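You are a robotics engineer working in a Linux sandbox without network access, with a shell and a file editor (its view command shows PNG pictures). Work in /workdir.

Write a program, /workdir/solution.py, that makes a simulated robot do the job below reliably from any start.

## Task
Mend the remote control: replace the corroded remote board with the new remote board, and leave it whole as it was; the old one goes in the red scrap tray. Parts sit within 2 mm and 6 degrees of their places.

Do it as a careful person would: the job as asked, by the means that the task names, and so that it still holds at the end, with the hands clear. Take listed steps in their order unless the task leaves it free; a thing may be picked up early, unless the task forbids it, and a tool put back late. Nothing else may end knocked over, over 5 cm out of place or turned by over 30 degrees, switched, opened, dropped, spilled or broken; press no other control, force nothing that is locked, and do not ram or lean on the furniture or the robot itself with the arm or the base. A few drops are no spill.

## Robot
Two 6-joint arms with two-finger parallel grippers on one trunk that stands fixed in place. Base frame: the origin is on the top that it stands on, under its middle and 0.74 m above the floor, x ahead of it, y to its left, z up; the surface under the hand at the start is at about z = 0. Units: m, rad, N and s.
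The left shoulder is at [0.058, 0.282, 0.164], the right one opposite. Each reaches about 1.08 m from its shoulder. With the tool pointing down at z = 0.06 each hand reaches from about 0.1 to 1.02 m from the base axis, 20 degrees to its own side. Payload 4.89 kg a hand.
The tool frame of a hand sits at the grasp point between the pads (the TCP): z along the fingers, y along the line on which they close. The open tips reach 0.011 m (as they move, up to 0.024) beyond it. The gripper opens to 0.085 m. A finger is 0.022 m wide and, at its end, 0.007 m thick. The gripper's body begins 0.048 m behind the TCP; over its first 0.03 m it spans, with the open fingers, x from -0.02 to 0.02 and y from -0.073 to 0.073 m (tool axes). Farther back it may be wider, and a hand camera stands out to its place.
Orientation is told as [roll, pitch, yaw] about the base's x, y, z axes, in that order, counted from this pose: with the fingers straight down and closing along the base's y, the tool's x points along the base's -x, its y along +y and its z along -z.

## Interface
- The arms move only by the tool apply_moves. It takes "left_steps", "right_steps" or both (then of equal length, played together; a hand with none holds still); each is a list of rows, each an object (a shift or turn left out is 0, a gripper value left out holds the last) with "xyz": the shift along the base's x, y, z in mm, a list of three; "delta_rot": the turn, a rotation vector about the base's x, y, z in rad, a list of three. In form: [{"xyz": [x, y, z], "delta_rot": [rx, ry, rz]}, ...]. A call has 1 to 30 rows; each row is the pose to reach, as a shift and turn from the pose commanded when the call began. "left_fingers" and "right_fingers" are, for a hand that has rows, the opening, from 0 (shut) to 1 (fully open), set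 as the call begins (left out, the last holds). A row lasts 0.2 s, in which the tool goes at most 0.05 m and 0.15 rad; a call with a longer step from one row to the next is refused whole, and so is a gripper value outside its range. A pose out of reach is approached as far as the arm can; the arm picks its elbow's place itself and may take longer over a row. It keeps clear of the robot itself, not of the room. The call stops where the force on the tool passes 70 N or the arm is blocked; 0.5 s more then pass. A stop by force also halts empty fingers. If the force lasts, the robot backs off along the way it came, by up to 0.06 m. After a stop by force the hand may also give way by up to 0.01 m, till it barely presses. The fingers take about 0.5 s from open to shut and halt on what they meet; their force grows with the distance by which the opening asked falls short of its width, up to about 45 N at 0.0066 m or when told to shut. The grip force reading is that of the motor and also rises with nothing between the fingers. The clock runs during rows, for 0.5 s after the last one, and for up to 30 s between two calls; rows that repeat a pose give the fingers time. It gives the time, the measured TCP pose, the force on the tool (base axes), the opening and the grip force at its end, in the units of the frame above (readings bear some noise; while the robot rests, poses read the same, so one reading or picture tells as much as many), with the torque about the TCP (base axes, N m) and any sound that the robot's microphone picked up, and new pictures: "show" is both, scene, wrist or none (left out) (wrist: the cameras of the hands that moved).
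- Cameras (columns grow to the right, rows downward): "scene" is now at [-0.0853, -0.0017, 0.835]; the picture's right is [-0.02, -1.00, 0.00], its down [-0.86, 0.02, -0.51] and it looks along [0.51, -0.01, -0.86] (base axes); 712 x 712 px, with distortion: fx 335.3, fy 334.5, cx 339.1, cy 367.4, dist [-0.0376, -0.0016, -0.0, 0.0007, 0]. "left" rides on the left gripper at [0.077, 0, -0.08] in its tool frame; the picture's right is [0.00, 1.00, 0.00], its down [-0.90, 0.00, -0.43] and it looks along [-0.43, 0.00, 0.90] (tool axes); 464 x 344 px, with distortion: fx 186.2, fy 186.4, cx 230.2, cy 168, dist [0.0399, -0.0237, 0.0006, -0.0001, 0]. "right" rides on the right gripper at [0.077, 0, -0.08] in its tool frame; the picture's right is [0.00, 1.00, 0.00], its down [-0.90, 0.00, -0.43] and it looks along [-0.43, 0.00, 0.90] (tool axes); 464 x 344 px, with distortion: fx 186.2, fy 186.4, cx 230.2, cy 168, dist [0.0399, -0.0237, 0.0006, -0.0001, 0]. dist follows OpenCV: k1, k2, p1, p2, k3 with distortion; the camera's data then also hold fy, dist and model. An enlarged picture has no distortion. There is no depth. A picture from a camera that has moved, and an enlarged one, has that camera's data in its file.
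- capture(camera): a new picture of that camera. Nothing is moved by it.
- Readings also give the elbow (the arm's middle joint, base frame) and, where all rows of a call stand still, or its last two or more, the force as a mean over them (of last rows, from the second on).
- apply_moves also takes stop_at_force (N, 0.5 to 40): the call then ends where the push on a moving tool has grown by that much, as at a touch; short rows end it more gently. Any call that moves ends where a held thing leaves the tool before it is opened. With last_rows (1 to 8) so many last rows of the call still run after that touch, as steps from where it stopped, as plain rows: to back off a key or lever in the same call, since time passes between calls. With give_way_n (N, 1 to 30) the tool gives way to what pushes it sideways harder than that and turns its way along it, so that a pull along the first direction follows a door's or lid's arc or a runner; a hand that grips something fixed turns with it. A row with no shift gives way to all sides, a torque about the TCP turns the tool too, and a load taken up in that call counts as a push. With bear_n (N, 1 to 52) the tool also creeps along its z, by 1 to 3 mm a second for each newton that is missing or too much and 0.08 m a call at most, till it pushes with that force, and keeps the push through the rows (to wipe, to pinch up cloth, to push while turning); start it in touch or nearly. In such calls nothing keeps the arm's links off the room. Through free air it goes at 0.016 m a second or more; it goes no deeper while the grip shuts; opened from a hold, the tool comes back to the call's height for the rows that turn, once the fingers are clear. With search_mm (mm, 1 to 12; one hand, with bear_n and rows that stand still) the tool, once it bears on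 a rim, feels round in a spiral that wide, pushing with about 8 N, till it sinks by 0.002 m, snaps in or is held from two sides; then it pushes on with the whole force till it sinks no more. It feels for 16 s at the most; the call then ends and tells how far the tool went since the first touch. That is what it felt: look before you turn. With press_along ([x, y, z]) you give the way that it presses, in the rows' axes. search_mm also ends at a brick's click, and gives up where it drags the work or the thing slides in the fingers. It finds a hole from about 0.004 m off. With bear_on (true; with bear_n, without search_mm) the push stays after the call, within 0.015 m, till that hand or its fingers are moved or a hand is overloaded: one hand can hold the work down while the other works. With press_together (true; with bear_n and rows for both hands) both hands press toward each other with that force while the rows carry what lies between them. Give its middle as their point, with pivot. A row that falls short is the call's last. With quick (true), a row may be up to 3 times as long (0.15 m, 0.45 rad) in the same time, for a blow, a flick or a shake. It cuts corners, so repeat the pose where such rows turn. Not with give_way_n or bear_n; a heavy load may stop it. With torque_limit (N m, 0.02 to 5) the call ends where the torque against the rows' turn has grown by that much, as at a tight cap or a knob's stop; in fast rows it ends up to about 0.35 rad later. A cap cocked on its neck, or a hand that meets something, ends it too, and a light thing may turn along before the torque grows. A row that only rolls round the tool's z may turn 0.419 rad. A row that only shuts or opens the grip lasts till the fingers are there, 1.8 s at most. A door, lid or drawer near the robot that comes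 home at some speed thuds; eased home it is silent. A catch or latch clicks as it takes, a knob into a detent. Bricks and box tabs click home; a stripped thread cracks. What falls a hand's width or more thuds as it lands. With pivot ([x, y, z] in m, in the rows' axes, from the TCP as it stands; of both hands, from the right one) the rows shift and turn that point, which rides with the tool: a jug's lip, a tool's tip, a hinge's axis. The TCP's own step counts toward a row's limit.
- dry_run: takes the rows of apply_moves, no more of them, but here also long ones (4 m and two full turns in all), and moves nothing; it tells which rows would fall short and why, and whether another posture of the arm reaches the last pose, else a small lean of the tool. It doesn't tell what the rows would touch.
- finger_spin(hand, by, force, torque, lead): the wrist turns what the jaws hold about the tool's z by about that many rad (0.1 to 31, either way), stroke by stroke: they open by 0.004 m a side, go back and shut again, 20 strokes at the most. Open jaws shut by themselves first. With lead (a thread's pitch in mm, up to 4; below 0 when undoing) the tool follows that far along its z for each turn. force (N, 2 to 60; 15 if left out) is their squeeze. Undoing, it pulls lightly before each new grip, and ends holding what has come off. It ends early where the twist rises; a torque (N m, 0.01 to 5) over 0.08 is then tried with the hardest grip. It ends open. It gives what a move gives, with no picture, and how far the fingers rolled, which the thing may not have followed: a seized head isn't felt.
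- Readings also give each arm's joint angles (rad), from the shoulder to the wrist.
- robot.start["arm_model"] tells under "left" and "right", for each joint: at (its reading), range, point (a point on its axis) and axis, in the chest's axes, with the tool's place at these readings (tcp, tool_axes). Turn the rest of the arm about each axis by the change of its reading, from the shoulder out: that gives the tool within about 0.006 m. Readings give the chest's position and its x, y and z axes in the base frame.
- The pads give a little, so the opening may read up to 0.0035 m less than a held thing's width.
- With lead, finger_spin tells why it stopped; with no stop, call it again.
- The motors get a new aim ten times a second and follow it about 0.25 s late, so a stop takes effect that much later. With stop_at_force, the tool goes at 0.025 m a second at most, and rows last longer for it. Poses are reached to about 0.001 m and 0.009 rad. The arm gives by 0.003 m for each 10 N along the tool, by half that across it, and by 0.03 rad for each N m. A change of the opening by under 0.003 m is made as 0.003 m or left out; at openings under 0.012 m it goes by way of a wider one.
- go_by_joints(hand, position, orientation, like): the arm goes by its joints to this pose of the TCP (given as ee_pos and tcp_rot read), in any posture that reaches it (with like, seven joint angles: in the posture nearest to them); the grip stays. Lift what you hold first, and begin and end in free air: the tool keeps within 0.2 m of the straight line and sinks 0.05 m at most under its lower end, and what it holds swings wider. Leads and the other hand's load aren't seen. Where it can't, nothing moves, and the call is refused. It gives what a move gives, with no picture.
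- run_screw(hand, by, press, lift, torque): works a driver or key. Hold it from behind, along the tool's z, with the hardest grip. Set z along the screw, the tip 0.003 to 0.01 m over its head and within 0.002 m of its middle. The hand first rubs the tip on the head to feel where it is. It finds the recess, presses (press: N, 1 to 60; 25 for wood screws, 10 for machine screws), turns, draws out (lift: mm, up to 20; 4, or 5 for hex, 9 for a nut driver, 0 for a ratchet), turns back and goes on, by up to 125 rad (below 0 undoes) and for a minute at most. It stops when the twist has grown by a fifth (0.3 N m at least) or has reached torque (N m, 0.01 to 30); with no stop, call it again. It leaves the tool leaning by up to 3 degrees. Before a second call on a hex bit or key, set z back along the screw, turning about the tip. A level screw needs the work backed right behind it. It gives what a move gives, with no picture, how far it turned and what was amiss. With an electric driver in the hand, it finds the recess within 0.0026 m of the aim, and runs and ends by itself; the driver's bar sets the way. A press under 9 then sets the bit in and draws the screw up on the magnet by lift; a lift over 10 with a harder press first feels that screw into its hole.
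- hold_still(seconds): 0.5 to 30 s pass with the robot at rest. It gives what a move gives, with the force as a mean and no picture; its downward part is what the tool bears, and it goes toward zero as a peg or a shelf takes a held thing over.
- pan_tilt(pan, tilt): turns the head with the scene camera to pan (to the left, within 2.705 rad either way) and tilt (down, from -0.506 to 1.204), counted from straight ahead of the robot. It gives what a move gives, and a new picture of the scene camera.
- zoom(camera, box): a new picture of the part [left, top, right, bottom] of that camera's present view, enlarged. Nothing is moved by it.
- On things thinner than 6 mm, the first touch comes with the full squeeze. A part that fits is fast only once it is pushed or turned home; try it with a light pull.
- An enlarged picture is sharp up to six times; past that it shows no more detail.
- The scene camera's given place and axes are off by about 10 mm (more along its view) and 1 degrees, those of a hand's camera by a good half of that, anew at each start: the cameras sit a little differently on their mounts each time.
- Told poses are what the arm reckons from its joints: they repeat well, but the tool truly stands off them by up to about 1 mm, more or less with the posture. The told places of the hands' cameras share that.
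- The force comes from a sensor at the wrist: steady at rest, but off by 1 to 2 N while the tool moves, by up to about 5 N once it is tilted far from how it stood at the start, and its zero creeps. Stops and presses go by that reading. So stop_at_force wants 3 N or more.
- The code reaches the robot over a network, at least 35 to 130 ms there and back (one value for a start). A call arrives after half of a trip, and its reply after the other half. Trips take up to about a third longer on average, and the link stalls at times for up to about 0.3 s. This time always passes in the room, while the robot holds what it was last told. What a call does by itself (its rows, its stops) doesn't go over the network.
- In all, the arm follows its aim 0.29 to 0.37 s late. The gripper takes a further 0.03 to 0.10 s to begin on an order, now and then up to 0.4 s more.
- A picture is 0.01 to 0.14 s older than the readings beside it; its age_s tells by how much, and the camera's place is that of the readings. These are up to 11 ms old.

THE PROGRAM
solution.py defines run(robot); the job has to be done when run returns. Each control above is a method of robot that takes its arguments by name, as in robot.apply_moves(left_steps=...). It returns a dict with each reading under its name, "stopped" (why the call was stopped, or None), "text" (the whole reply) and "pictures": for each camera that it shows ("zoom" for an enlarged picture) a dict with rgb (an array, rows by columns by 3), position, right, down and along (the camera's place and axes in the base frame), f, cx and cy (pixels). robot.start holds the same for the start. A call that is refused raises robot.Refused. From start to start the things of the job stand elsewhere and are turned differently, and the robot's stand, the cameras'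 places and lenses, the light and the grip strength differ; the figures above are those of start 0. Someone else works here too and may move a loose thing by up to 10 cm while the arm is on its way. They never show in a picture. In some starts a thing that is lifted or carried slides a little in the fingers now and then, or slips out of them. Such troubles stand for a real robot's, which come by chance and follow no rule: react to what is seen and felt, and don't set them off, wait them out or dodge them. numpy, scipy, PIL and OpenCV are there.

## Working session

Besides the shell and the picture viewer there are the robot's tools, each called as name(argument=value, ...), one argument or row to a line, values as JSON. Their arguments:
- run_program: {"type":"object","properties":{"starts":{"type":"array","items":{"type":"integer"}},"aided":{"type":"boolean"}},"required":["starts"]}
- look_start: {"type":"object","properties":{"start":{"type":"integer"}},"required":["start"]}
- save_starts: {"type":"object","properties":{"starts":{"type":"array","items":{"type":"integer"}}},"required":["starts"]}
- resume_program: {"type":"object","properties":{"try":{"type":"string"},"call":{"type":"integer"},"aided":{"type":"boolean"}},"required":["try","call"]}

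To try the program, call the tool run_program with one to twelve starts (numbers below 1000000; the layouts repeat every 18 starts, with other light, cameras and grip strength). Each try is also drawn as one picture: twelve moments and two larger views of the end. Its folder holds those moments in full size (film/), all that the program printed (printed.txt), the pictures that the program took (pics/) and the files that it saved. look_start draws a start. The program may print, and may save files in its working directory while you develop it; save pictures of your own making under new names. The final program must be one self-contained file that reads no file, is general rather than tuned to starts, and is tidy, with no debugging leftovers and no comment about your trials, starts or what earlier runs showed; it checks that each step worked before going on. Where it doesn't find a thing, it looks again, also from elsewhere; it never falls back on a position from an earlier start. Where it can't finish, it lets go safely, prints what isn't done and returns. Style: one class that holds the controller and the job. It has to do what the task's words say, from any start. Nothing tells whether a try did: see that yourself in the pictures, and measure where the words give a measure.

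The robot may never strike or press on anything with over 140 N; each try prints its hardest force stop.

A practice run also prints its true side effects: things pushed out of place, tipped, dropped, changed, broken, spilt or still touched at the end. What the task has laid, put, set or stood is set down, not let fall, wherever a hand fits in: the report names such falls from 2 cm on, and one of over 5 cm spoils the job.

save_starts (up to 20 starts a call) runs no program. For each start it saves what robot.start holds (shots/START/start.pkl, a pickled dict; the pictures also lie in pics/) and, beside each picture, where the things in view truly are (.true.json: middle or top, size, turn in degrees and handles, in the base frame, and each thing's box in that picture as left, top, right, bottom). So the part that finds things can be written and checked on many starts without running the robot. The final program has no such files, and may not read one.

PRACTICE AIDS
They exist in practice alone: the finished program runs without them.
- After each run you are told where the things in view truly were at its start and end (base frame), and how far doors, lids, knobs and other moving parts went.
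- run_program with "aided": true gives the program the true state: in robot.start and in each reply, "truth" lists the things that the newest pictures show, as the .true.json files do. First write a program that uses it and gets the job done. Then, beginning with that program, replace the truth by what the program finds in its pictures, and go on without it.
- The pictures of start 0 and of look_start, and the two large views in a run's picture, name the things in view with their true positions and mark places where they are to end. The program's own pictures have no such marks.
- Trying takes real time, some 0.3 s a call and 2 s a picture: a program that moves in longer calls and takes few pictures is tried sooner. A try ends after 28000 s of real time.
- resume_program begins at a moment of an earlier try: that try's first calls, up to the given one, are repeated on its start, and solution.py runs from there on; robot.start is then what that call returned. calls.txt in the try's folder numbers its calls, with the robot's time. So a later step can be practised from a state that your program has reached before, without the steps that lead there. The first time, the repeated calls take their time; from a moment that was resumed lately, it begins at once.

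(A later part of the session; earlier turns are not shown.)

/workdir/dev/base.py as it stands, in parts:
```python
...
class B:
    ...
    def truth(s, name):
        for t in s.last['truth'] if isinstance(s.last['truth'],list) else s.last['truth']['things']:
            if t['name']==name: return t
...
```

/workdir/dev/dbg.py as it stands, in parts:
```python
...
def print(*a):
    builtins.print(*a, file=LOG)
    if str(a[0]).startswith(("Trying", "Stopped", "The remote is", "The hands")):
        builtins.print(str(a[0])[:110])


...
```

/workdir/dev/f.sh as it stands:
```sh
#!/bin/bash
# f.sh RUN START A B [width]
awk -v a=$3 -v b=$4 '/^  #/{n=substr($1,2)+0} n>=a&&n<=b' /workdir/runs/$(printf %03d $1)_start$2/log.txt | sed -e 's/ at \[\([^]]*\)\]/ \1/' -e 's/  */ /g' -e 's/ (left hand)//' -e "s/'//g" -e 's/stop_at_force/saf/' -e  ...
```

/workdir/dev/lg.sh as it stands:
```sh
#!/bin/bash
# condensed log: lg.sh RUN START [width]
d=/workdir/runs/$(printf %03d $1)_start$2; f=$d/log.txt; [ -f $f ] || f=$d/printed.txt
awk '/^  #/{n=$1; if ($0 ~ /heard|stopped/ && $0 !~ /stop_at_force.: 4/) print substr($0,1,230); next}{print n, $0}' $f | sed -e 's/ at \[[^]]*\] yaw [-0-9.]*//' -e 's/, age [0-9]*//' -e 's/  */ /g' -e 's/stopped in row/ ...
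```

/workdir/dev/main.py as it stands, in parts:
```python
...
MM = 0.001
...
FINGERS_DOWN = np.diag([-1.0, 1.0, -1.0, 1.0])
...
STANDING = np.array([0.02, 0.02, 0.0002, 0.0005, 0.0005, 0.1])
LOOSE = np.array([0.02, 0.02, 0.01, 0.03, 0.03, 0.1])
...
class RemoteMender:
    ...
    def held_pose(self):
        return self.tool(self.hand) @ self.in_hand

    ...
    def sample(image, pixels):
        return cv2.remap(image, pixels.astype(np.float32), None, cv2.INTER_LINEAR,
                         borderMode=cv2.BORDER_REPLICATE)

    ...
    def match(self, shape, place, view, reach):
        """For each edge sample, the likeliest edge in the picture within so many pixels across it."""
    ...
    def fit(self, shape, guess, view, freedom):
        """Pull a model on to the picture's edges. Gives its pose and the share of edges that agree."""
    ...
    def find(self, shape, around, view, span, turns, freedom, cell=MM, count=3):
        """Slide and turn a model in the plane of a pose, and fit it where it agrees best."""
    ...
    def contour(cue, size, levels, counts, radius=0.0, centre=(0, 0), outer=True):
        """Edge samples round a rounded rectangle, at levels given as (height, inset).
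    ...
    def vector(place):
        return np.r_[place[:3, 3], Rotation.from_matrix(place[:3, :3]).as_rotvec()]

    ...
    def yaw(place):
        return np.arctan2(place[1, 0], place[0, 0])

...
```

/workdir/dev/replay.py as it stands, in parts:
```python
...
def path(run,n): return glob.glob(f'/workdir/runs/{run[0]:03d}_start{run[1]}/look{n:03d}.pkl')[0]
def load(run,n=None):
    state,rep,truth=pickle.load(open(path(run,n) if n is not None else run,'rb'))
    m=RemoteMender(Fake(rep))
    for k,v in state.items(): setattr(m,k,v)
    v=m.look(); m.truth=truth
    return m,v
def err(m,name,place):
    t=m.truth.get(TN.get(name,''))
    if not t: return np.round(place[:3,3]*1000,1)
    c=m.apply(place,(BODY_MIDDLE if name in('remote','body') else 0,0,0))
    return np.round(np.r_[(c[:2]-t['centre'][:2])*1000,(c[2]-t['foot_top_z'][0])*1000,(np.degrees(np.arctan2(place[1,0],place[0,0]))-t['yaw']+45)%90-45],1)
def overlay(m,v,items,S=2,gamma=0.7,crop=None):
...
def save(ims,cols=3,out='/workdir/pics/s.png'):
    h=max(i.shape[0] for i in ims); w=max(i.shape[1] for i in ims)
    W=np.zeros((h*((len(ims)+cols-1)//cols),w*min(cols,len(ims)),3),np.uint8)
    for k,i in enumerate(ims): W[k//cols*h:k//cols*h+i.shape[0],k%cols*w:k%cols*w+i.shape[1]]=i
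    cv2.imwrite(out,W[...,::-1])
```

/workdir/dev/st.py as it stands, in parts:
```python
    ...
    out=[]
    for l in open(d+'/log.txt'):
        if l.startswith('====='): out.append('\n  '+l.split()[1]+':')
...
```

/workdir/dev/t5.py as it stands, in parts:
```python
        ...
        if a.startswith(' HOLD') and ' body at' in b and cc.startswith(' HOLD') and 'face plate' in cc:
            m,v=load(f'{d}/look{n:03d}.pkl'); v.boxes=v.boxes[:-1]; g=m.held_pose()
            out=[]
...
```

```bash
cd /workdir && dev/f.sh 42 29 248 300 190; dev/f.sh 42 31 108 125 190
```

```text
 #248 384s l n4 [0.2977 -0.0495 0.0695] [-0.003 -0.002 -1.456] F[-0.2 -0.6 0.2] w0.0852 g0.0 {saf: 7} 
 #249 384s l n1 [0.2977 -0.0495 0.0696] [-0.002 -0.002 -1.456] F[-0.3 -0.5 0.3] w0.0852 g0.1 {show: wrist} 
 ACCEPT [0.96 0.31 0.23] body 295.3 -29.3 7.1 yaw -83.2 tilt 0.0 | ERR xy [-0.4 0.9] z 0.1 yaw -0.2 (tilt 0)
 #250 386s l n3 [0.2975 -0.0497 0.0794] [-0.002 -0.002 -1.456] F[-0.3 -0.1 -0.1] w0.0852 g0.1 
 #251 388s l n7 [0.2729 -0.2454 0.0795] [0.005 -0.002 -1.572] F[-0.1 0.2 0.0] w0.0852 g0.1 {left_fingers: 1.0} 
 #252 389s l n3 [0.273 -0.2451 0.0691] [0.005 -0.004 -1.572] F[-0.2 -0.2 0.2] w0.0852 g0.1 {saf: 7} 
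 #253 390s l n1 [0.273 -0.2452 0.0692] [0.005 -0.004 -1.572] F[-0.2 -0.5 0.3] w0.0852 g0.1 {show: wrist} 
 ACCEPT [0.9 0.22 0.18] keypad 272.8 -225.2 15.4 yaw -90.2 tilt 0.4 | ERR xy [-0.2 0.8] z 0.4 yaw -0.2 (tilt 0)
 #254 392s l n3 [0.273 -0.2454 0.0797] [0.005 -0.004 -1.572] F[-0.2 -0.4 -0.5] w0.0852 g0.1 
 #255 393s l n2 [0.273 -0.2321 0.0798] [-0.002 -0.004 -1.572] F[-0.2 -0.4 0.1] w0.0391 g0.0 {left_fingers: 0.462} 
 #256 395s l n6 [0.2728 -0.2326 0.0571] [-0.002 -0.004 -1.572] F[-0.2 0.0 0.3] w0.0391 g0.1 {saf: 7} 
 #257 397s l n5 [0.2729 -0.2328 0.0461] [-0.002 -0.004 -1.572] F[-0.1 0.1 0.4] w0.0391 g0.1 {saf: 7} 
 #258 398s l n1 [0.2729 -0.2329 0.0462] [-0.002 -0.004 -1.572] F[-0.2 -0.1 0.3] w0.0391 g0.1 {show: wrist} 
 ACCEPT [0.77 0.21 0.19] keypad 272.7 -225.1 15.7 yaw -90.1 tilt 0.6 | ERR xy [-0.3 0.9] z 0.7 yaw -0.1 (tilt 0)
 #259 399s l n3 [0.273 -0.2323 0.0409] [0.0 -0.004 -1.572] F[0.0 0.0 0.3] w0.0391 g0.0 {saf: 7} 
 #260 401s l n4 [0.2728 -0.2325 0.0425] [-0.002 -0.004 -1.572] F[-0.9 0.4 4.0] w0.0168 g42.0 {left_fingers: 0.0} 
 #261 403s l n5 [0.2727 -0.2321 0.0693] [-0.002 -0.004 -1.572] F[-0.2 -0.2 -0.8] w0.0163 g41.7 
 #262 403s l n1 [0.2727 -0.232 0.0692] [-0.002 -0.004 -1.572] F[0.1 -0.3 -0.9] w0.0 g30.3 {show: wrist} [row 1: the held thing left the tool
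 NOHOLD [ 7.3 -0.3 25.8 0. 4. 1.2] keypad 272.3 -224.8 43.4 yaw -90.1 tilt 0.1 | ERR xy [50.3 2.2] z 42.4 yaw 1.9 (tilt 13)
 #263 406s l n10 [0.2992 -0.0592 0.0735] [-0.002 -0.007 -1.452] F[-0.3 -0.4 -0.1] w0.0 g30.6 
 #264 407s l n1 [0.2992 -0.0593 0.0735] [-0.002 -0.007 -1.452] F[-0.4 -0.3 -0.2] w0.0 g30.5 {show: wrist} 
 NOHOLD [ 7.3 -0.3 25.8 0. 4. 1.2] keypad 298. -52.3 47.7 yaw -83.3 tilt 0.2 | ERR xy [ 77. 174.7] z 47.7 yaw 8.7 (tilt 15)
 ACCEPT [1.0] body 295.3 -29.4 7.1 yaw -83.2 tilt 0.0 | ERR xy [-0.3 0.8] z 0.1 yaw -0.2 (tilt 0)
 #265 409s l n3 [0.2965 -0.0362 0.0708] [-0.002 -0.007 -1.452] F[-0.3 -0.4 -0.1] w0.0 g31.4 
 #266 410s l n1 [0.2965 -0.0362 0.0708] [-0.002 -0.007 -1.452] F[-0.3 -0.4 0.0] w0.0 g30.3 {show: wrist} 
 NOHOLD [ 7.3 -0.3 25.8 0. 4. 1.2] keypad 295.3 -29.2 45. yaw -83.3 tilt 0.2 | ERR xy [ 74.3 197.8] z 45.0 yaw 8.7 (tilt 15)
 #267 414s l n11 [0.3252 -0.226 0.0745] [-0.002 0.0 -1.571] F[-0.3 0.0 0.1] w0.0 g30.8 
 #268 415s l n1 [0.3252 -0.226 0.0744] [-0.002 0.0 -1.571] F[-0.4 0.2 0.0] w0.0 g30.6 {show: wrist} 
 NOHOLD [ 7.3 -0.3 25.8 0. 4. 1.2] keypad 324.8 -218.7 48.6 yaw -90.1 tilt 0.3 | ERR xy [103.8 8.3] z 48.6 yaw 1.9 (tilt 15)
 ACCEPT [1.0 0.54 0.22] rest 2 272.6 -210.6 7.1 yaw -90.2 tilt 0.0
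 #269 417s l n4 [0.273 -0.2316 0.0711] [0.0 0.0 -1.571] F[-0.2 -0.2 0.0] w0.0 g31.1 
 #270 418s l n3 [0.2729 -0.2315 0.0647] [-0.002 0.0 -1.571] F[-0.5 0.1 0.4] w0.0 g30.6 {saf: 7} 
 #271 419s l n1 [0.2729 -0.2316 0.0649] [-0.002 0.0 -1.571] F[-0.3 0.0 0.4] w0.0 g31.0 {show: wrist} 
 NOHOLD [ 7.3 -0.3 25.8 0. 4. 1.2] keypad 272.5 -224.3 39.1 yaw -90.1 tilt 0.3 | ERR xy [51.5 2.7] z 39.1 yaw 1.9 (tilt 15)
 #272 422s l n8 [0.273 -0.2317 0.0473] [-0.002 0.0 -1.571] F[0.0 -0.3 0.2] w0.0 g30.9 {saf: 7} 
 #273 425s l n13 [0.2734 -0.2317 0.0387] [-0.002 0.0 -1.571] F[-0.7 0.4 2.9] w0.0 g31.6 {saf: 4} 
 #274 427s l n4 [0.273 -0.232 0.0379] [-0.002 0.0 -1.571] F[-0.1 -0.1 0.2] w0.0389 g0.1 {left_fingers: 0.462} 
 #275 429s l n7 [0.2726 -0.2316 0.0794] [-0.002 0.0 -1.571] F[-0.3 -0.1 -0.5] w0.0389 g0.0 
Trying again to IN0: the keypad needed a better grip.
 #276 431s l n7 [0.2974 -0.0491 0.0793] [0.004 -0.003 -1.454] F[-0.1 -0.6 -0.2] w0.0852 g0.1 {left_fingers: 1.0} 
 #277 433s l n3 [0.2974 -0.0494 0.0701] [0.004 -0.002 -1.454] F[0.0 0.0 0.4] w0.0852 g0.1 {saf: 7} 
 #278 434s l n1 [0.2974 -0.0494 0.0702] [0.004 -0.002 -1.454] F[0.0 0.0 0.3] w0.0852 g0.0 {show: wrist} 
 ACCEPT [1.0 0.31 0.23] body 295.1 -29.6 7.1 yaw -83.2 tilt 0.0 | ERR xy [-0.6 0.6] z 0.1 yaw -0.2 (tilt 0)
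 #279 435s l n3 [0.2975 -0.0492 0.0797] [0.004 -0.002 -1.454] F[0.0 -0.2 -0.2] w0.0852 g0.1 
 #280 437s l n7 [0.2724 -0.2446 0.0797] [0.005 -0.002 -1.574] F[0.1 0.0 -0.3] w0.0852 g0.0 {left_fingers: 1.0} 
 #281 439s l n4 [0.273 -0.2446 0.0699] [0.005 -0.004 -1.574] F[-0.4 -0.4 0.1] w0.0852 g0.1 {saf: 7} 
 #282 440s l n1 [0.2731 -0.2446 0.07] [0.005 -0.004 -1.574] F[-0.6 -0.3 0.2] w0.0852 g0.1 {show: wrist} 
 REJECT [0.12 0.07 0.07 0.15] keypad 263.5 -226.7 3.5 yaw -90.2 tilt 0.2 | ERR xy [42.5 0.3] z 3.5 yaw 1.8 (tilt 15)
 REJECT [0.24 0.24 0.23 0.23] keypad 331.2 -247.4 47.6 yaw -89.9 tilt 0.4 | ERR xy [110.2 -20.4] z 47.6 yaw 2.1 (tilt 15)
 #283 444s l n6 [0.273 -0.2446 0.2197] [-0.002 0.001 -1.574] F[-0.6 -0.2 -0.4] w0.0852 g0.0 
 #284 449s l n21 [0.4998 0.4201 0.3402] [-0.004 0.002 0.0] F[-0.5 -0.1 -0.5] w0.0852 g0.0 
 #285 pan_tilt 
 #286 zoom 
 ACCEPT [0.67 0.46 0.31 0.27] keypad 220.3 -229.8 11.7 yaw -93.8 tilt 13.8 | ERR xy [-0.7 -2.8] z 11.7 yaw -1.8 (tilt 15)
 #287 456s l n23 [0.2339 -0.2134 0.1037] [0.005 -0.002 -1.55] F[-0.2 0.3 0.0] w0.0852 g0.0 {left_fingers: 1.0} 
 #288 457s l n1 [0.2345 -0.2131 0.1038] [0.005 -0.005 -1.548] F[-0.3 0.2 0.4] w0.0852 g0.1 {show: wrist} 
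 ACCEPT [0.57 0.13 0.07 0.58] keypad 222.2 -226.6 4.1 yaw -92.8 tilt 13.0 | ERR xy [1.2 0.4] z 4.1 yaw -0.8 (tilt 15)
 #289 459s l n3 [0.2344 -0.2131 0.1026] [0.005 -0.005 -1.548] F[-0.1 0.0 0.3] w0.0391 g0.0 {left_fingers: 0.462} 
 #290 460s l n15 [0.2322 -0.2156 0.0962] [0.032 -0.005 -1.56] F[-0.1 0.0 0.0] w0.0391 g0.1 {saf: 7} 
 #291 461s l n24 [0.2322 -0.2155 0.0963] [0.032 -0.005 -1.559] F[-0.2 0.0 0.0] w0.0391 g0.1 {saf: 7} 
 #292 462s l n4 [0.2322 -0.2155 0.0963] [0.032 -0.005 -1.559] F[-0.2 0.0 0.2] w0.0391 g0.1 
 #293 463s l n4 [0.2322 -0.2155 0.0963] [0.032 -0.005 -1.559] F[-0.3 0.0 0.1] w0.0391 g0.0 
 #294 464s l n4 [0.2322 -0.2155 0.0963] [0.032 -0.005 -1.559] F[-0.3 -0.1 0.1] w0.0391 g0.1 
 #295 465s l n4 [0.2322 -0.2155 0.0963] [0.032 -0.005 -1.559] F[-0.3 0.1 0.0] w0.0391 g0.1 
 #296 466s l n1 [0.2322 -0.2155 0.0963] [0.032 -0.005 -1.559] F[0.0 0.1 0.0] w0.0391 g0.0 {show: wrist} 
 ACCEPT [0.74 0.23 0.15] keypad 222.1 -226.3 4.4 yaw -92.8 tilt 13.0 | ERR xy [1.1 0.7] z 4.4 yaw -0.8 (tilt 15)
 #297 467s l n25 [0.2322 -0.2155 0.0963] [0.032 -0.005 -1.559] F[-0.2 0.1 0.0] w0.0391 g0.1 {saf: 7} 
 #298 468s l n4 [0.2322 -0.2155 0.0963] [0.032 -0.005 -1.559] F[-0.1 0.2 0.0] w0.0391 g0.0 
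 #299 469s l n4 [0.2322 -0.2155 0.0963] [0.032 -0.005 -1.559] F[-0.1 0.2 0.1] w0.0391 g0.0 
 #300 470s l n4 [0.2322 -0.2155 0.0963] [0.032 -0.005 -1.559] F[-0.1 0.0 0.1] w0.0391 g0.1 
 #108 184s l n2 [0.1667 -0.1645 0.0768] [0.004 0.002 -1.601] F[-0.4 0.5 0.2] w0.0849 g0.1 
 #109 184s l n2 [0.1667 -0.1645 0.0768] [0.004 0.002 -1.601] F[-0.1 0.4 0.1] w0.0849 g0.0 
 #110 185s l n2 [0.1667 -0.1645 0.0768] [0.004 0.002 -1.601] F[-0.2 0.4 0.2] w0.0849 g0.2 
 #111 187s l n2 [0.1667 -0.1522 0.0795] [-0.005 0.002 -1.601] F[-0.2 -0.1 -0.1] w0.0397 g0.1 {left_fingers: 0.462} 
 #112 189s l n6 [0.1668 -0.1525 0.057] [-0.005 0.002 -1.601] F[0.4 -0.1 0.0] w0.0397 g0.0 {saf: 7} 
 #113 191s l n5 [0.1669 -0.1526 0.0465] [-0.005 0.002 -1.601] F[0.0 0.1 0.0] w0.0397 g0.1 {saf: 7} 
 #114 191s l n1 [0.1669 -0.1526 0.0465] [-0.005 0.002 -1.601] F[-0.4 -0.1 0.1] w0.0397 g0.0 {show: wrist} 
 ACCEPT [0.84 0.24 0.18] keypad 167.1 -145.4 15.2 yaw -91.9 tilt 0.2 | ERR xy [ 0.1 -0.4] z 0.2 yaw 0.1 (tilt 0)
 #115 193s l n3 [0.1668 -0.1529 0.0413] [-0.005 0.002 -1.601] F[0.0 -0.2 0.2] w0.0397 g0.1 {saf: 7} 
 #116 194s l n2 [0.1668 -0.1528 0.0401] [-0.005 0.002 -1.601] F[0.1 0.1 0.2] w0.0397 g0.0 
 #117 195s l n2 [0.1667 -0.1527 0.0413] [-0.005 0.002 -1.601] F[0.0 -0.5 -0.1] w0.0397 g0.0 
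 #118 196s l n2 [0.1667 -0.1526 0.0412] [-0.005 0.002 -1.601] F[0.1 -0.2 0.0] w0.0397 g0.1 
 #119 198s l n4 [0.1669 -0.1526 0.043] [-0.005 -0.009 -1.609] F[0.0 0.3 3.8] w0.0167 g37.4 {left_fingers: 0.0} 
 #120 199s l n5 [0.167 -0.1524 0.0696] [-0.005 -0.007 -1.609] F[0.0 -0.1 -0.4] w0.0 g30.1 [row 5: the held thing left the tool
 #121 200s l n2 [0.1667 -0.1523 0.0717] [-0.005 -0.007 -1.609] F[0.5 -0.1 -0.6] w0.0 g31.3 
 #122 201s l n1 [0.1667 -0.1523 0.0717] [-0.005 -0.007 -1.609] F[0.1 -0.1 -0.5] w0.0 g30.9 {show: wrist} 
 NOHOLD [ 7.2 0.3 26.1 -5. -2. 2.4] keypad 167.1 -145.3 45.6 yaw -92.3 tilt 0.5 | ERR xy [-3.9 -1.3] z 30.6 yaw -0.3 (tilt 0)
 #123 206s l n15 [0.2692 0.0863 0.0741] [-0.011 0.0 -0.794] F[0.1 -0.3 -0.4] w0.0 g30.7 
 #124 206s l n1 [0.2692 0.0863 0.074] [-0.009 0.0 -0.794] F[-0.3 -0.4 -0.2] w0.0 g30.8 {show: wrist} 
 NOHOLD [ 7.2 0.3 26.1 -5. -2. 2.4] keypad 264.2 91.4 47.9 yaw -45.6 tilt 0.3 | ERR xy [ 93.2 235.4] z 32.9 yaw -43.6 (tilt 0)
 ACCEPT [0.81 0.56] body 248.8 108. 7.1 yaw -45.3 tilt 0.0 | ERR xy [-0.2 -0.3] z 0.1 yaw -0.3 (tilt 0)
 #125 208s l n3 [0.2544 0.1025 0.0712] [-0.004 0.002 -0.785] F[0.5 0.0 -0.1] w0.0 g30.4 
```

```bash
cd /workdir && cat > /tmp/a.py <<'EOF'
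import sys,re,glob; sys.path.insert(0,'/workdir/dev')
from replay import *
rows=pickle.load(open('/tmp/rows.pkl','rb'))
ims=[]
for st,n in [(18,155),(18,353),(26,0),(27,472),(31,89),(24,0)]:
    if n==0: n=[r[1] for r in rows if r[0]==st and r[2]=='IN11'][2]
    m,v=load((42,st),n)
    im=cv2.resize(np.clip(255*(v.image/255)**0.7,0,255).astype(np.uint8),None,fx=2,fy=2,interpolation=cv2.INTER_CUBIC)
    ims.append(im[:, 250:680])
save(ims,3)
EOF
python3 /tmp/a.py
```

```text
(no output)
```

View /workdir/pics/s.png

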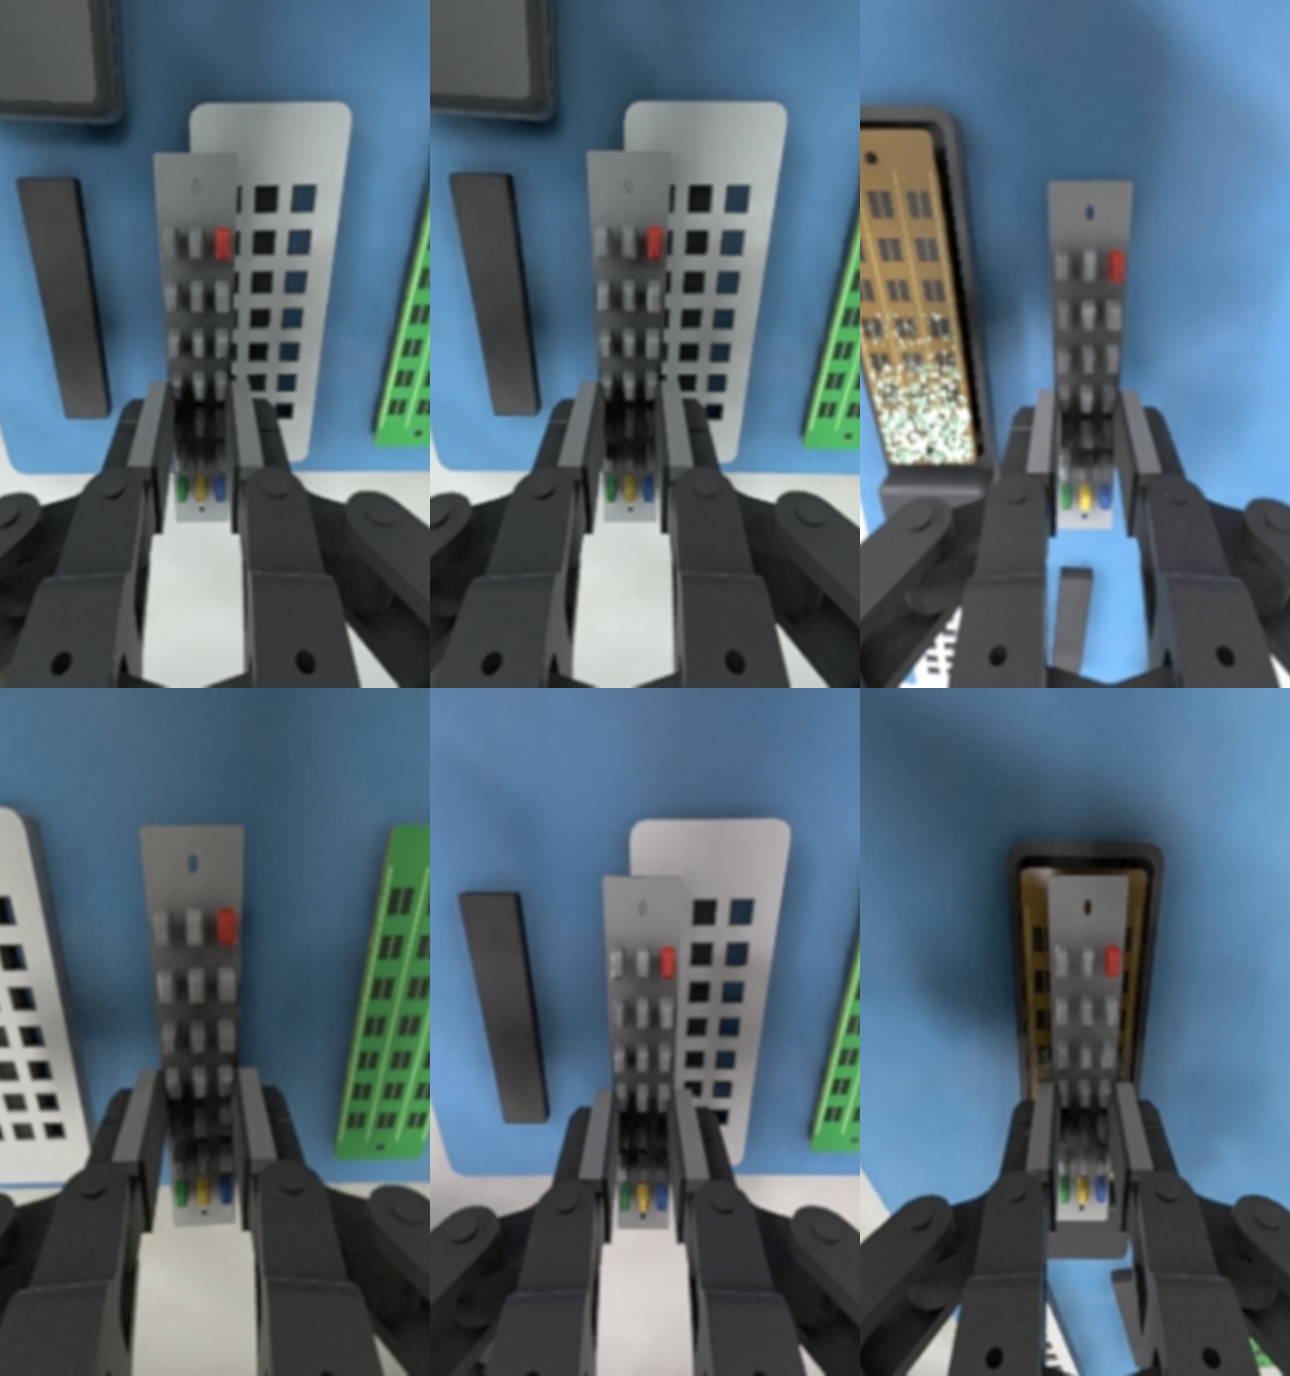

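```bash
cd /workdir && cat > /tmp/a.py <<'EOF'
import sys,re,glob; sys.path.insert(0,'/workdir/dev')
from replay import *
rows=pickle.load(open('/tmp/rows.pkl','rb'))
res={}
for r in rows:
    if r[2] not in('IN11','OUT11'): continue
    m,v=load((42,r[0]),r[1])
    if m.held!='keypad': continue
    v.boxes=v.boxes[:-1]
    for k in (0.95,1.0,1.04,1.08,1.12):
        sq=k*r[4]/0.0314
        sh=m.shapes['keypad']; sh=SimpleNamespace(**{**vars(sh),'points':sh.points*(1,sq,1)})
        f=m.find(sh,m.held_pose(),v,(0.025,0.002),[0],LOOSE)
        p,q=f[0]
        res.setdefault(k,[]).append(np.r_[q,err(m,'keypad',p),m.vector(np.linalg.inv(v.tool)@p@FINGERS_DOWN)[3:5]*1000])
for k,a in res.items():
    a=np.array(a); print(k,len(a),'q',np.percentile(a[:,0],[5,25,50]).round(2),'med',np.median(a[:,1:],0).round(1),'sd',a[:,1:].std(0).round(1))
EOF
python3 /tmp/a.py
```

```text
0.95 83 q [0.64 0.73 0.79] med [-0.2  0.4  1.6 -0.1  2.6 -5.3] sd [ 0.5  1.5  1.9  0.3 11.4 15.8]
1.0 83 q [0.58 0.72 0.76] med [ -0.2   0.2   0.5  -0.2   1.  -15.2] sd [ 0.5  1.5  1.6  0.4 12.1  9.1]
1.04 83 q [0.55 0.66 0.73] med [ -0.2   0.1   0.   -0.1  -0.4 -24.9] sd [ 0.5  1.4  1.6  0.5 11.6 12.5]
1.08 83 q [0.46 0.54 0.64] med [ -0.3   0.2   0.4   0.    1.3 -17.4] sd [ 0.6  1.8  1.8  0.6 11.4  8.9]
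1.12 83 q [0.27 0.36 0.46] med [ -0.3   0.4   0.6  -0.1   1.1 -14.6] sd [ 0.8  1.8  2.   0.6 11.5 12.4]
```

```bash
cd /workdir && cat > /tmp/a.py <<'EOF'
import sys,re,glob; sys.path.insert(0,'/workdir/dev')
from replay import *
rows=pickle.load(open('/tmp/rows.pkl','rb'))
for r in rows:
    if r[2][:2]!='IN' : continue
    m,v=load((42,r[0]),r[1])
    if m.held!='keypad': continue
    e=err(m,'keypad',m.held_pose())
    if np.abs(e[:2]).max()>1.2 or abs(e[2])>2: print(r,e,m.truth['rubber keypad']['tilt'],np.round(m.vector(m.in_hand@FINGERS_DOWN)*1000,1))
EOF
python3 /tmp/a.py; dev/lg.sh 42 26 | grep -B12 "does not sit" | cut -c1-150
```

```text
(12, 120, 'IN17', False, 0.02, 9.3) [ 0.  -0.4 -2.2 -0.4] 0 [  6.3  -0.3  29.   15.9 -20.5   1.5]
(12, 123, 'IN17', False, 0.02, 9.3) [ 0.2  1.6  0.3 -0.2] 1 [ 7.7 -0.2 28.  18.7 -5.7 -1.5]
(12, 152, 'IN17', False, 0.02, 9.4) [ 0.5  1.6 -1.   0.3] 1 [  7.3   0.1  29.3 -15.9 -15.4  -2.1]
(12, 341, 'IN17', False, 0.02, 9.4) [0.6 1.5 0.4 0.6] 1 [ 7.6 -0.  28.3  5.2 -0.8  1.1]
(12, 344, 'IN17', False, 0.02, 9.7) [ 0.1  1.4 -0.8  0. ] 0 [ 7.7  0.  28.5  1.7 -9.9  1.6]
(12, 416, 'IN0', False, 0.0172, 32.7) [-0.9  1.4  0.5  0.3] 2 [  7.7  -0.3  27.3  22.  -11.6  -1. ]
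(12, 482, 'IN11', False, 0.0176, 22.0) [ 0.2  1.3 -0.4 -0. ] 1 [ 7.4  0.  28.   6.4 -9.1  3.6]
(26, 114, 'IN0', False, 0.0172, 28.1) [ 0.4  1.4  1.5 -0.4] 0 [  7.2  -0.1  27.   -4.  -19.4   8.1]
(26, 117, 'IN0', False, 0.0172, 28.0) [ 0.2  1.2  2.4 -0.3] 1 [  7.6   0.1  27.   -8.5 -11.3   4.4]
(26, 121, 'IN0', False, 0.0172, 27.8) [-0.2  1.7  1.8 -0.3] 1 [ 7.7 -0.1 27.1 -8.2 -7.4  4.3]
(26, 123, 'IN0', False, 0.0172, 28.5) [-0.1  1.4  1.3 -0.3] 0 [  7.5   0.   26.5 -10.4  -6.9   4.2]
(26, 184, 'IN11', False, 0.0185, 17.1) [ 0.2  0.8  2.3 -0.3] 2 [  6.4   0.1  28.5  -8.8 -19.1   1.4]
(26, 186, 'IN11', False, 0.0185, 16.9) [  0.2 -10.2  -9.3  -0.4] 1 [ -4.7   0.4  38.5   2.2 -42.3   3.4]
(26, 189, 'IN11', False, 0.0185, 16.8) [-0.3  1.6  2.  -0.3] 2 [  6.6   0.1  30.    0.1 -38.1   3.7]
(26, 191, 'IN11', False, 0.0185, 16.7) [ 0.3  1.1  3.4 -0.3] 2 [  7.1   0.1  28.6  -0.9 -27.    4.5]
(26, 266, 'IN17', False, 0.02, 8.4) [ 0.3  1.6  1.4 -0.1] 1 [ 6.8 -0.2 28.  -5.9 -9.6  7. ]
(26, 268, 'IN17', False, 0.02, 8.2) [ 0.4  1.5  1.8 -0. ] 1 [ 7.2 -0.1 28.2 -4.5 -9.4  6.7]
(26, 335, 'IN0', False, 0.0172, 27.6) [-0.2  1.3  1.6 -0.5] 1 [  6.7  -0.1  27.8  -0.6 -11.5   7.2]
(26, 337, 'IN0', False, 0.0172, 27.6) [-0.6  1.2  2.4 -0.5] 1 [  7.   -0.3  27.8  -2.5 -11.1   6.7]
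(26, 372, 'IN0', False, 0.0172, 25.2) [ 0.3  1.5  1.8 -0.8] 0 [ 7.4  0.1 28.8 -6.2 -3.5  7.5]
(26, 377, 'IN0', False, 0.0172, 25.1) [ 0.4  1.5  2.4 -0.1] 1 [  7.7   0.2  28.7 -12.5  -6.5   6.1]
(26, 438, 'IN11', False, 0.0185, 17.0) [-0.2  1.5  1.3 -0.6] 1 [  7.4   0.   29.2  -3.2 -29.6   4.7]
(26, 440, 'IN11', False, 0.0185, 16.8) [ 0.3  1.3  1.9 -0.3] 2 [  7.   -0.2  28.2   2.2 -20.6   6.6]
(26, 442, 'IN11', False, 0.0185, 17.2) [-0.3  1.3  1.6 -0.2] 1 [  6.9   0.   28.2   0.7 -22.3   5.1]
(26, 444, 'IN11', False, 0.0185, 16.8) [-0.3  1.6  1.4 -0.2] 1 [  7.4   0.1  28.3  -0.3 -23.9   5.7]
(26, 483, 'IN11', False, 0.0179, 17.2) [-0.1  1.5  1.3  0.1] 0 [ 7.  -0.2 28.8 -1.8 -7.8  7.8]
(26, 486, 'IN11', False, 0.0179, 17.5) [ 0.1  1.4  1.6 -0.3] 0 [ 6.7  0.1 29.4 -1.9 -9.9  7.5]
(26, 488, 'IN11', False, 0.0179, 17.8) [-0.2  1.9  2.8 -0.4] 0 [  7.7  -0.   28.8  -1.7 -12.9   8. ]
(26, 550, 'IN17', False, 0.0204, 8.8) [-1.7  1.3  0.6 -0.3] 0 [  6.6  -0.3  27.6   0.6 -15.2   4.7]
(26, 553, 'IN17', False, 0.0204, 8.5) [-1.4  1.8  4.5 -0.4] 1 [   6.9    0.4   24.4 -103.7   35.7   10.3]
(26, 555, 'IN17', False, 0.0204, 8.8) [-2.8  0.5  6.   0.2] 7 [  6.6  -0.2  26.8 -98.7  -8.4   2.4]
(26, 558, 'IN17', False, 0.0204, 8.1) [-2.4  1.6  6.3 -0.1] 6 [  7.   -0.2  24.2 -87.6  37.4  -4. ]
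(26, 560, 'IN17', False, 0.0204, 8.7) [-2.4  1.4  4.6 -0.8] 6 [  7.    0.2  27.3 -80.6 -10.2   3.7]
(27, 407, 'IN11', False, 0.0176, 21.7) [-1.9 -0.6  0.7  0.6] 1 [ 7.2 -0.8 28.   6.6 -8.4 -3.1]
(27, 474, 'IN17', False, 0.0209, 13.5) [-4.8 -9.5 -7.9 -0.2] 2 [ -3.7   0.1  34.1  34.5 -33.9  -6. ]
(27, 477, 'IN17', False, 0.0209, 13.3) [-4.3 -8.7 -6.3  0.2] 2 [ -3.6  -0.2  34.2  37.4 -30.   -4.1]
(27, 479, 'IN17', False, 0.0209, 12.9) [-3.6 -9.5 -5.8 -1.1] 2 [ -3.7   0.9  33.9  44.6 -22.8  18.1]
(29, 127, 'IN11', False, 0.0168, 34.4) [-0.3  1.2  2.1 -0.2] 1 [  7.7   0.1  25.   -9.3 -15.1   6.7]
(29, 204, 'IN17', False, 0.0196, 11.0) [-0.2  1.5  1.2 -0.2] 1 [  7.1   0.1  27.3   1.8 -25.6   7.4]
(31, 554, 'IN17', False, 0.0201, 9.8) [-1.2 -1.3 -0.4  0.4] 3 [  6.7  -0.5  28.1  11.3 -16.    2.7]
(31, 557, 'IN17', False, 0.0201, 10.3) [-1.4 -0.4  1.1 -0.2] 2 [ 7.9 -0.6 28.1 24.3 -9.9  1.6]
#314 ACCEPT [0.85, 0.74, 0.31] body tilt 0.0 | ERR xy [ 0.1 -3. ] z -0.2 yaw -0.3 (tilt 0)
#318 ACCEPT [0.99, 0.19, 0.17] keypad tilt 0.3 | ERR xy [0. 0.5] z 0.9 yaw -0.2 (tilt 0)
#323 ACCEPT [0.93, 0.23, 0.22] keypad tilt 0.3 | ERR xy [-0.1 0.9] z 1.1 yaw -0.2 (tilt 0)
#328 HOLD [ 6.8 -0.1 27.6 1.9 -10.9 9.3] keypad tilt 0.7 | ERR xy [-0.4 0.7] z 1.0 yaw -0.7 (tilt 0)
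#331 HOLD [ 6.6 -0. 28.4 -2.3 -13.2 8.2] keypad tilt 0.3 | ERR xy [-0.1 0.9] z 1.7 yaw -0.1 (tilt 1)
#333 HOLD [ 7.1 0.2 28. 0. -7.7 7.6] keypad tilt 0.3 | ERR xy [0.4 1.2] z 1.5 yaw -0.2 (tilt 1)
#333 ACCEPT [1.0, 0.59, 0.33] body tilt 0.0 | ERR xy [0. 1.7] z -0.3 yaw -0.5 (tilt 0)
#335 HOLD [ 6.7 -0.1 27.8 -0.6 -11.5 7.2] keypad tilt 0.3 | ERR xy [-0.2 1.3] z 1.6 yaw -0.5 (tilt 1)
#335 ACCEPT [0.98, 0.76, 0.21] body tilt 0.0 | ERR xy [0.3 1.1] z -0.3 yaw -0.4 (tilt 0)
#337 HOLD [ 7. -0.3 27.8 -2.5 -11.1 6.7] keypad tilt 0.2 | ERR xy [-0.6 1.2] z 2.4 yaw -0.5 (tilt 1)
#349 ACCEPT [1.0, 0.24, 0.16] keypad tilt 0.1 | ERR xy [0.4 1.2] z 1.5 yaw -0.3 (tilt 0)
#353 ACCEPT [0.87, 0.76, 0.32] body tilt 0.0 | ERR xy [ 0.5 -3. ] z -0.2 yaw -0.3 (tilt 0)
#353 Trying again to IN0: the keypad does not sit in its place.
--
#422 ACCEPT [0.93, 0.31, 0.23] body tilt 0.0 | ERR xy [ 0.4 -3.3] z -0.2 yaw -0.3 (tilt 0)
#426 ACCEPT [0.99, 0.2, 0.18] keypad tilt 0.3 | ERR xy [-0.1 1.1] z 1.1 yaw -0.3 (tilt 0)
#431 ACCEPT [0.95, 0.26, 0.25] keypad tilt 0.2 | ERR xy [-0.2 1.4] z 1.2 yaw -0.3 (tilt 0)
#435 HOLD [ 7.2 -0.1 28.6 -0.3 -24.7 5. ] keypad tilt 1.4 | ERR xy [-0. 1.1] z 0.1 yaw -0.5 (tilt 0)
#438 HOLD [ 7.4 0. 29.2 -3.2 -29.6 4.7] keypad tilt 0.5 | ERR xy [-0.2 1.5] z 1.3 yaw -0.6 (tilt 1)
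#440 HOLD [ 7. -0.2 28.2 2.2 -20.6 6.6] keypad tilt 0.6 | ERR xy [0.3 1.3] z 1.9 yaw -0.3 (tilt 2)
#440 ACCEPT [1.0, 0.62, 0.36] body tilt 0.0 | ERR xy [-0.2 1.4] z -0.3 yaw -0.5 (tilt 0)
#442 HOLD [ 6.9 0. 28.2 0.7 -22.3 5.1] keypad tilt 0.1 | ERR xy [-0.3 1.3] z 1.6 yaw -0.2 (tilt 1)
#442 ACCEPT [0.81, 0.31] body tilt 0.0 | ERR xy [0.2 1.2] z -0.3 yaw -0.4 (tilt 0)
#444 HOLD [ 7.4 0.1 28.3 -0.3 -23.9 5.7] keypad tilt 0.1 | ERR xy [-0.3 1.6] z 1.4 yaw -0.2 (tilt 1)
#452 ACCEPT [1.0, 0.24, 0.2] keypad tilt 0.3 | ERR xy [0.3 0.9] z 1.1 yaw -0.4 (tilt 0)
#456 ACCEPT [0.89, 0.74, 0.29] body tilt 0.0 | ERR xy [ 0.1 -3.5] z -0.2 yaw -0.4 (tilt 0)
#456 Trying again to IN11: the keypad does not sit in its place.
```

```bash
cd /workdir && cat > /tmp/a.py <<'EOF'
import sys,re,glob; sys.path.insert(0,'/workdir/dev')
from replay import *
ims=[]
for st,n in [(26,353),(26,314)]:
    m,v=load((42,st),n)
    k=m.places['body'].copy()
    f=m.find(m.shapes['body'],k,v,(0.018,0.004),[0],STANDING)
    print([(err(m,'body',p),round(q,2)) for p,q in f], err(m,'body',k))
    p,q=m.fit(m.shapes['body'],k,v,STANDING); print(err(m,'body',p),q)
    ims.append(overlay(m,v,[('body',f[0][0])],S=3,crop=(130,0,330,300)))
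    ims.append(overlay(m,v,[('body',k)],S=3,crop=(130,0,330,300)))
save(ims[:3],3)
EOF
python3 /tmp/a.py
```

```text
[(array([ 0.5, -3. , -0.2, -0.3]), np.float64(0.87)), (array([ 0.5,  1.3, -0.2, -0.4]), np.float64(0.76)), (array([ 0.5, 11.9, -0.2, -0.3]), np.float64(0.26))] [ 0.3  1.1 -0.3 -0.4]
[ 0.5  1.3 -0.2 -0.4] 0.7573529411764706
[(array([ 0.1, -3. , -0.1, -0.3]), np.float64(0.85)), (array([ 0.1,  1.4, -0.1, -0.3]), np.float64(0.8)), (array([  0. , -15.1,  -0.1,  -0.3]), np.float64(0.31))] [ 0.5  1.3 -0.2 -0.2]
[ 0.1  1.4 -0.1 -0.3] 0.8014705882352942
```

View /workdir/pics/s.png

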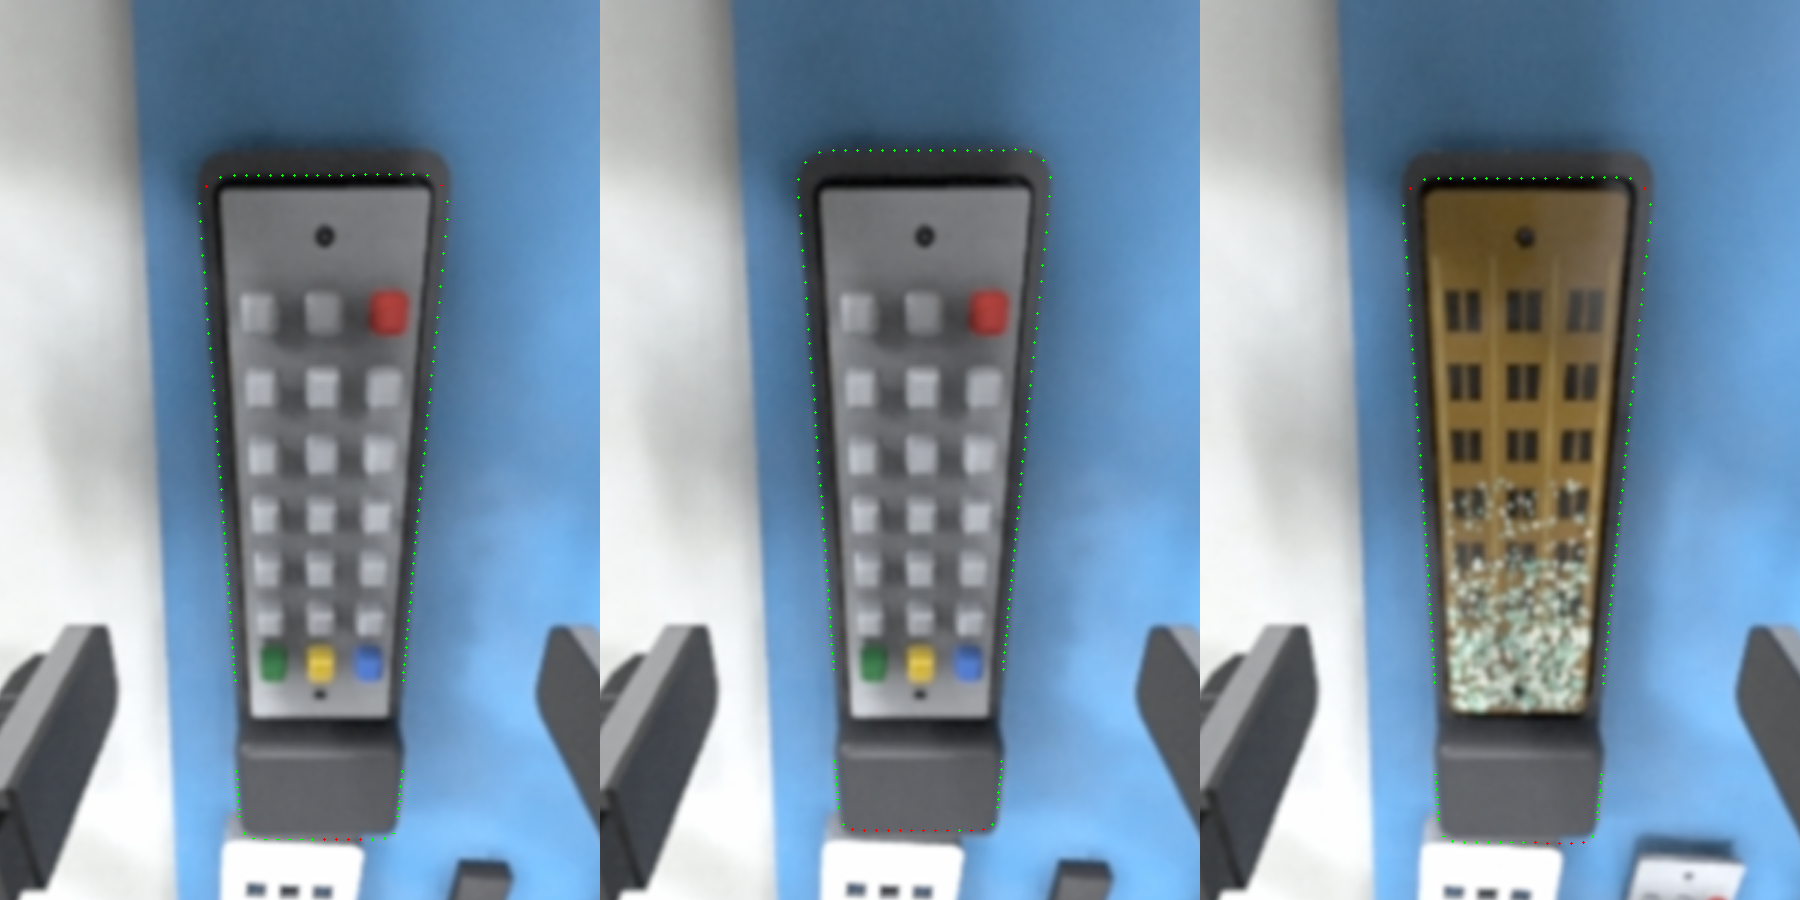

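```bash
cd /workdir && cat > /tmp/b.py <<'EOF'
import sys,re,glob; sys.path.insert(0,'/workdir/dev')
from replay import *
import random
cases=[]
for d in sorted(glob.glob('/workdir/runs/04[2]_start*')+glob.glob('/workdir/runs/03[3-7]_start*')):
    for l in open(d+'/log.txt'):
        m=re.match(r'  #(\d+)',l)
        if m: n=int(m.group(1))
        if re.match(r' (ACCEPT|REJECT) \[[^]]*\] body .*ERR.*age 0',l): cases.append(f'{d}/look{n:03d}.pkl')
import os
cases=[c for c in sorted(set(cases)) if os.path.exists(c) and not('42_start29' in c and int(c[-7:-4])>280)]
random.seed(1); cases=random.sample(cases,min(len(cases),160))
def variant(m,inset,n):
    s=m.shapes['body']
    add=[x for x in m.contour('hole',(184.6-2*inset,36),[(13,0)],(n,1,0),0,(20,0)) if x[1][0]<-0.9]
    p,no,c,o=map(np.array,zip(*add))
    return SimpleNamespace(points=np.vstack([s.points,p*MM]),normals=np.vstack([s.normals,no]),cues=np.vstack([s.cues,c]),groups=[np.r_[s.groups[0],np.ones(n,bool)],np.r_[s.groups[1],np.zeros(n,bool)]])
res={}
for c in cases:
    try: m,v=load(c)
    except Exception as e: continue
    if 'body' not in m.places: continue
    for key,sh in (('old',m.shapes['body']),('in4.2',variant(m,4.2,12)),('in4.6',variant(m,4.6,12))):
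        f=m.find(sh,m.places['body'],v,(0.018,0.004),[0],STANDING)
        good=[q for p,q in f if np.abs(err(m,'body',p)[:2]).max()<2.2]; bad=[q for p,q in f if np.abs(err(m,'body',p)[:2]).max()>=2.2]
        e=err(m,'body',f[0][0]); y=m.yaw(f[0][0])
        res.setdefault(key,[]).append((max(good,default=0),max(bad,default=0),e[0]*np.cos(y)+e[1]*np.sin(y),m.held is not None))
for k,a in res.items():
    a=np.array(a,float)
    for h in (0,1):
        b=a[a[:,3]==h]; print(k,h,len(b),'good',np.percentile(b[:,0],[0,5,25,50]).round(2),'margin',np.percentile(b[:,0]-b[:,1],[0,2,5,25,50]).round(2),'ex',np.percentile(b[:,2],[5,50,95]).round(1))
EOF
time python3 /tmp/b.py
```

```text
old 0 101 good [0.   0.78 0.89 0.98] margin [-0.91 -0.11  0.    0.56  0.64] ex [-1.4 -0.5  3. ]
old 1 59 good [0.34 0.65 0.79 0.95] margin [0.04 0.08 0.24 0.43 0.55] ex [-1.4 -0.5  1.1]
in4.2 0 101 good [0.82 0.85 0.92 0.98] margin [0.08 0.16 0.22 0.47 0.61] ex [-1.4 -0.6  1. ]
in4.2 1 59 good [0.62 0.68 0.8  0.96] margin [0.2  0.2  0.22 0.31 0.42] ex [-1.4 -0.5  1.2]
in4.6 0 101 good [0.8  0.85 0.92 0.98] margin [0.08 0.13 0.21 0.46 0.55] ex [-1.5 -0.6  0.9]
in4.6 1 59 good [0.62 0.69 0.77 0.95] margin [0.14 0.15 0.18 0.27 0.36] ex [-1.5 -0.5  1. ]
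real	1m15.608s
user	1m13.701s
sys	0m1.900s
```

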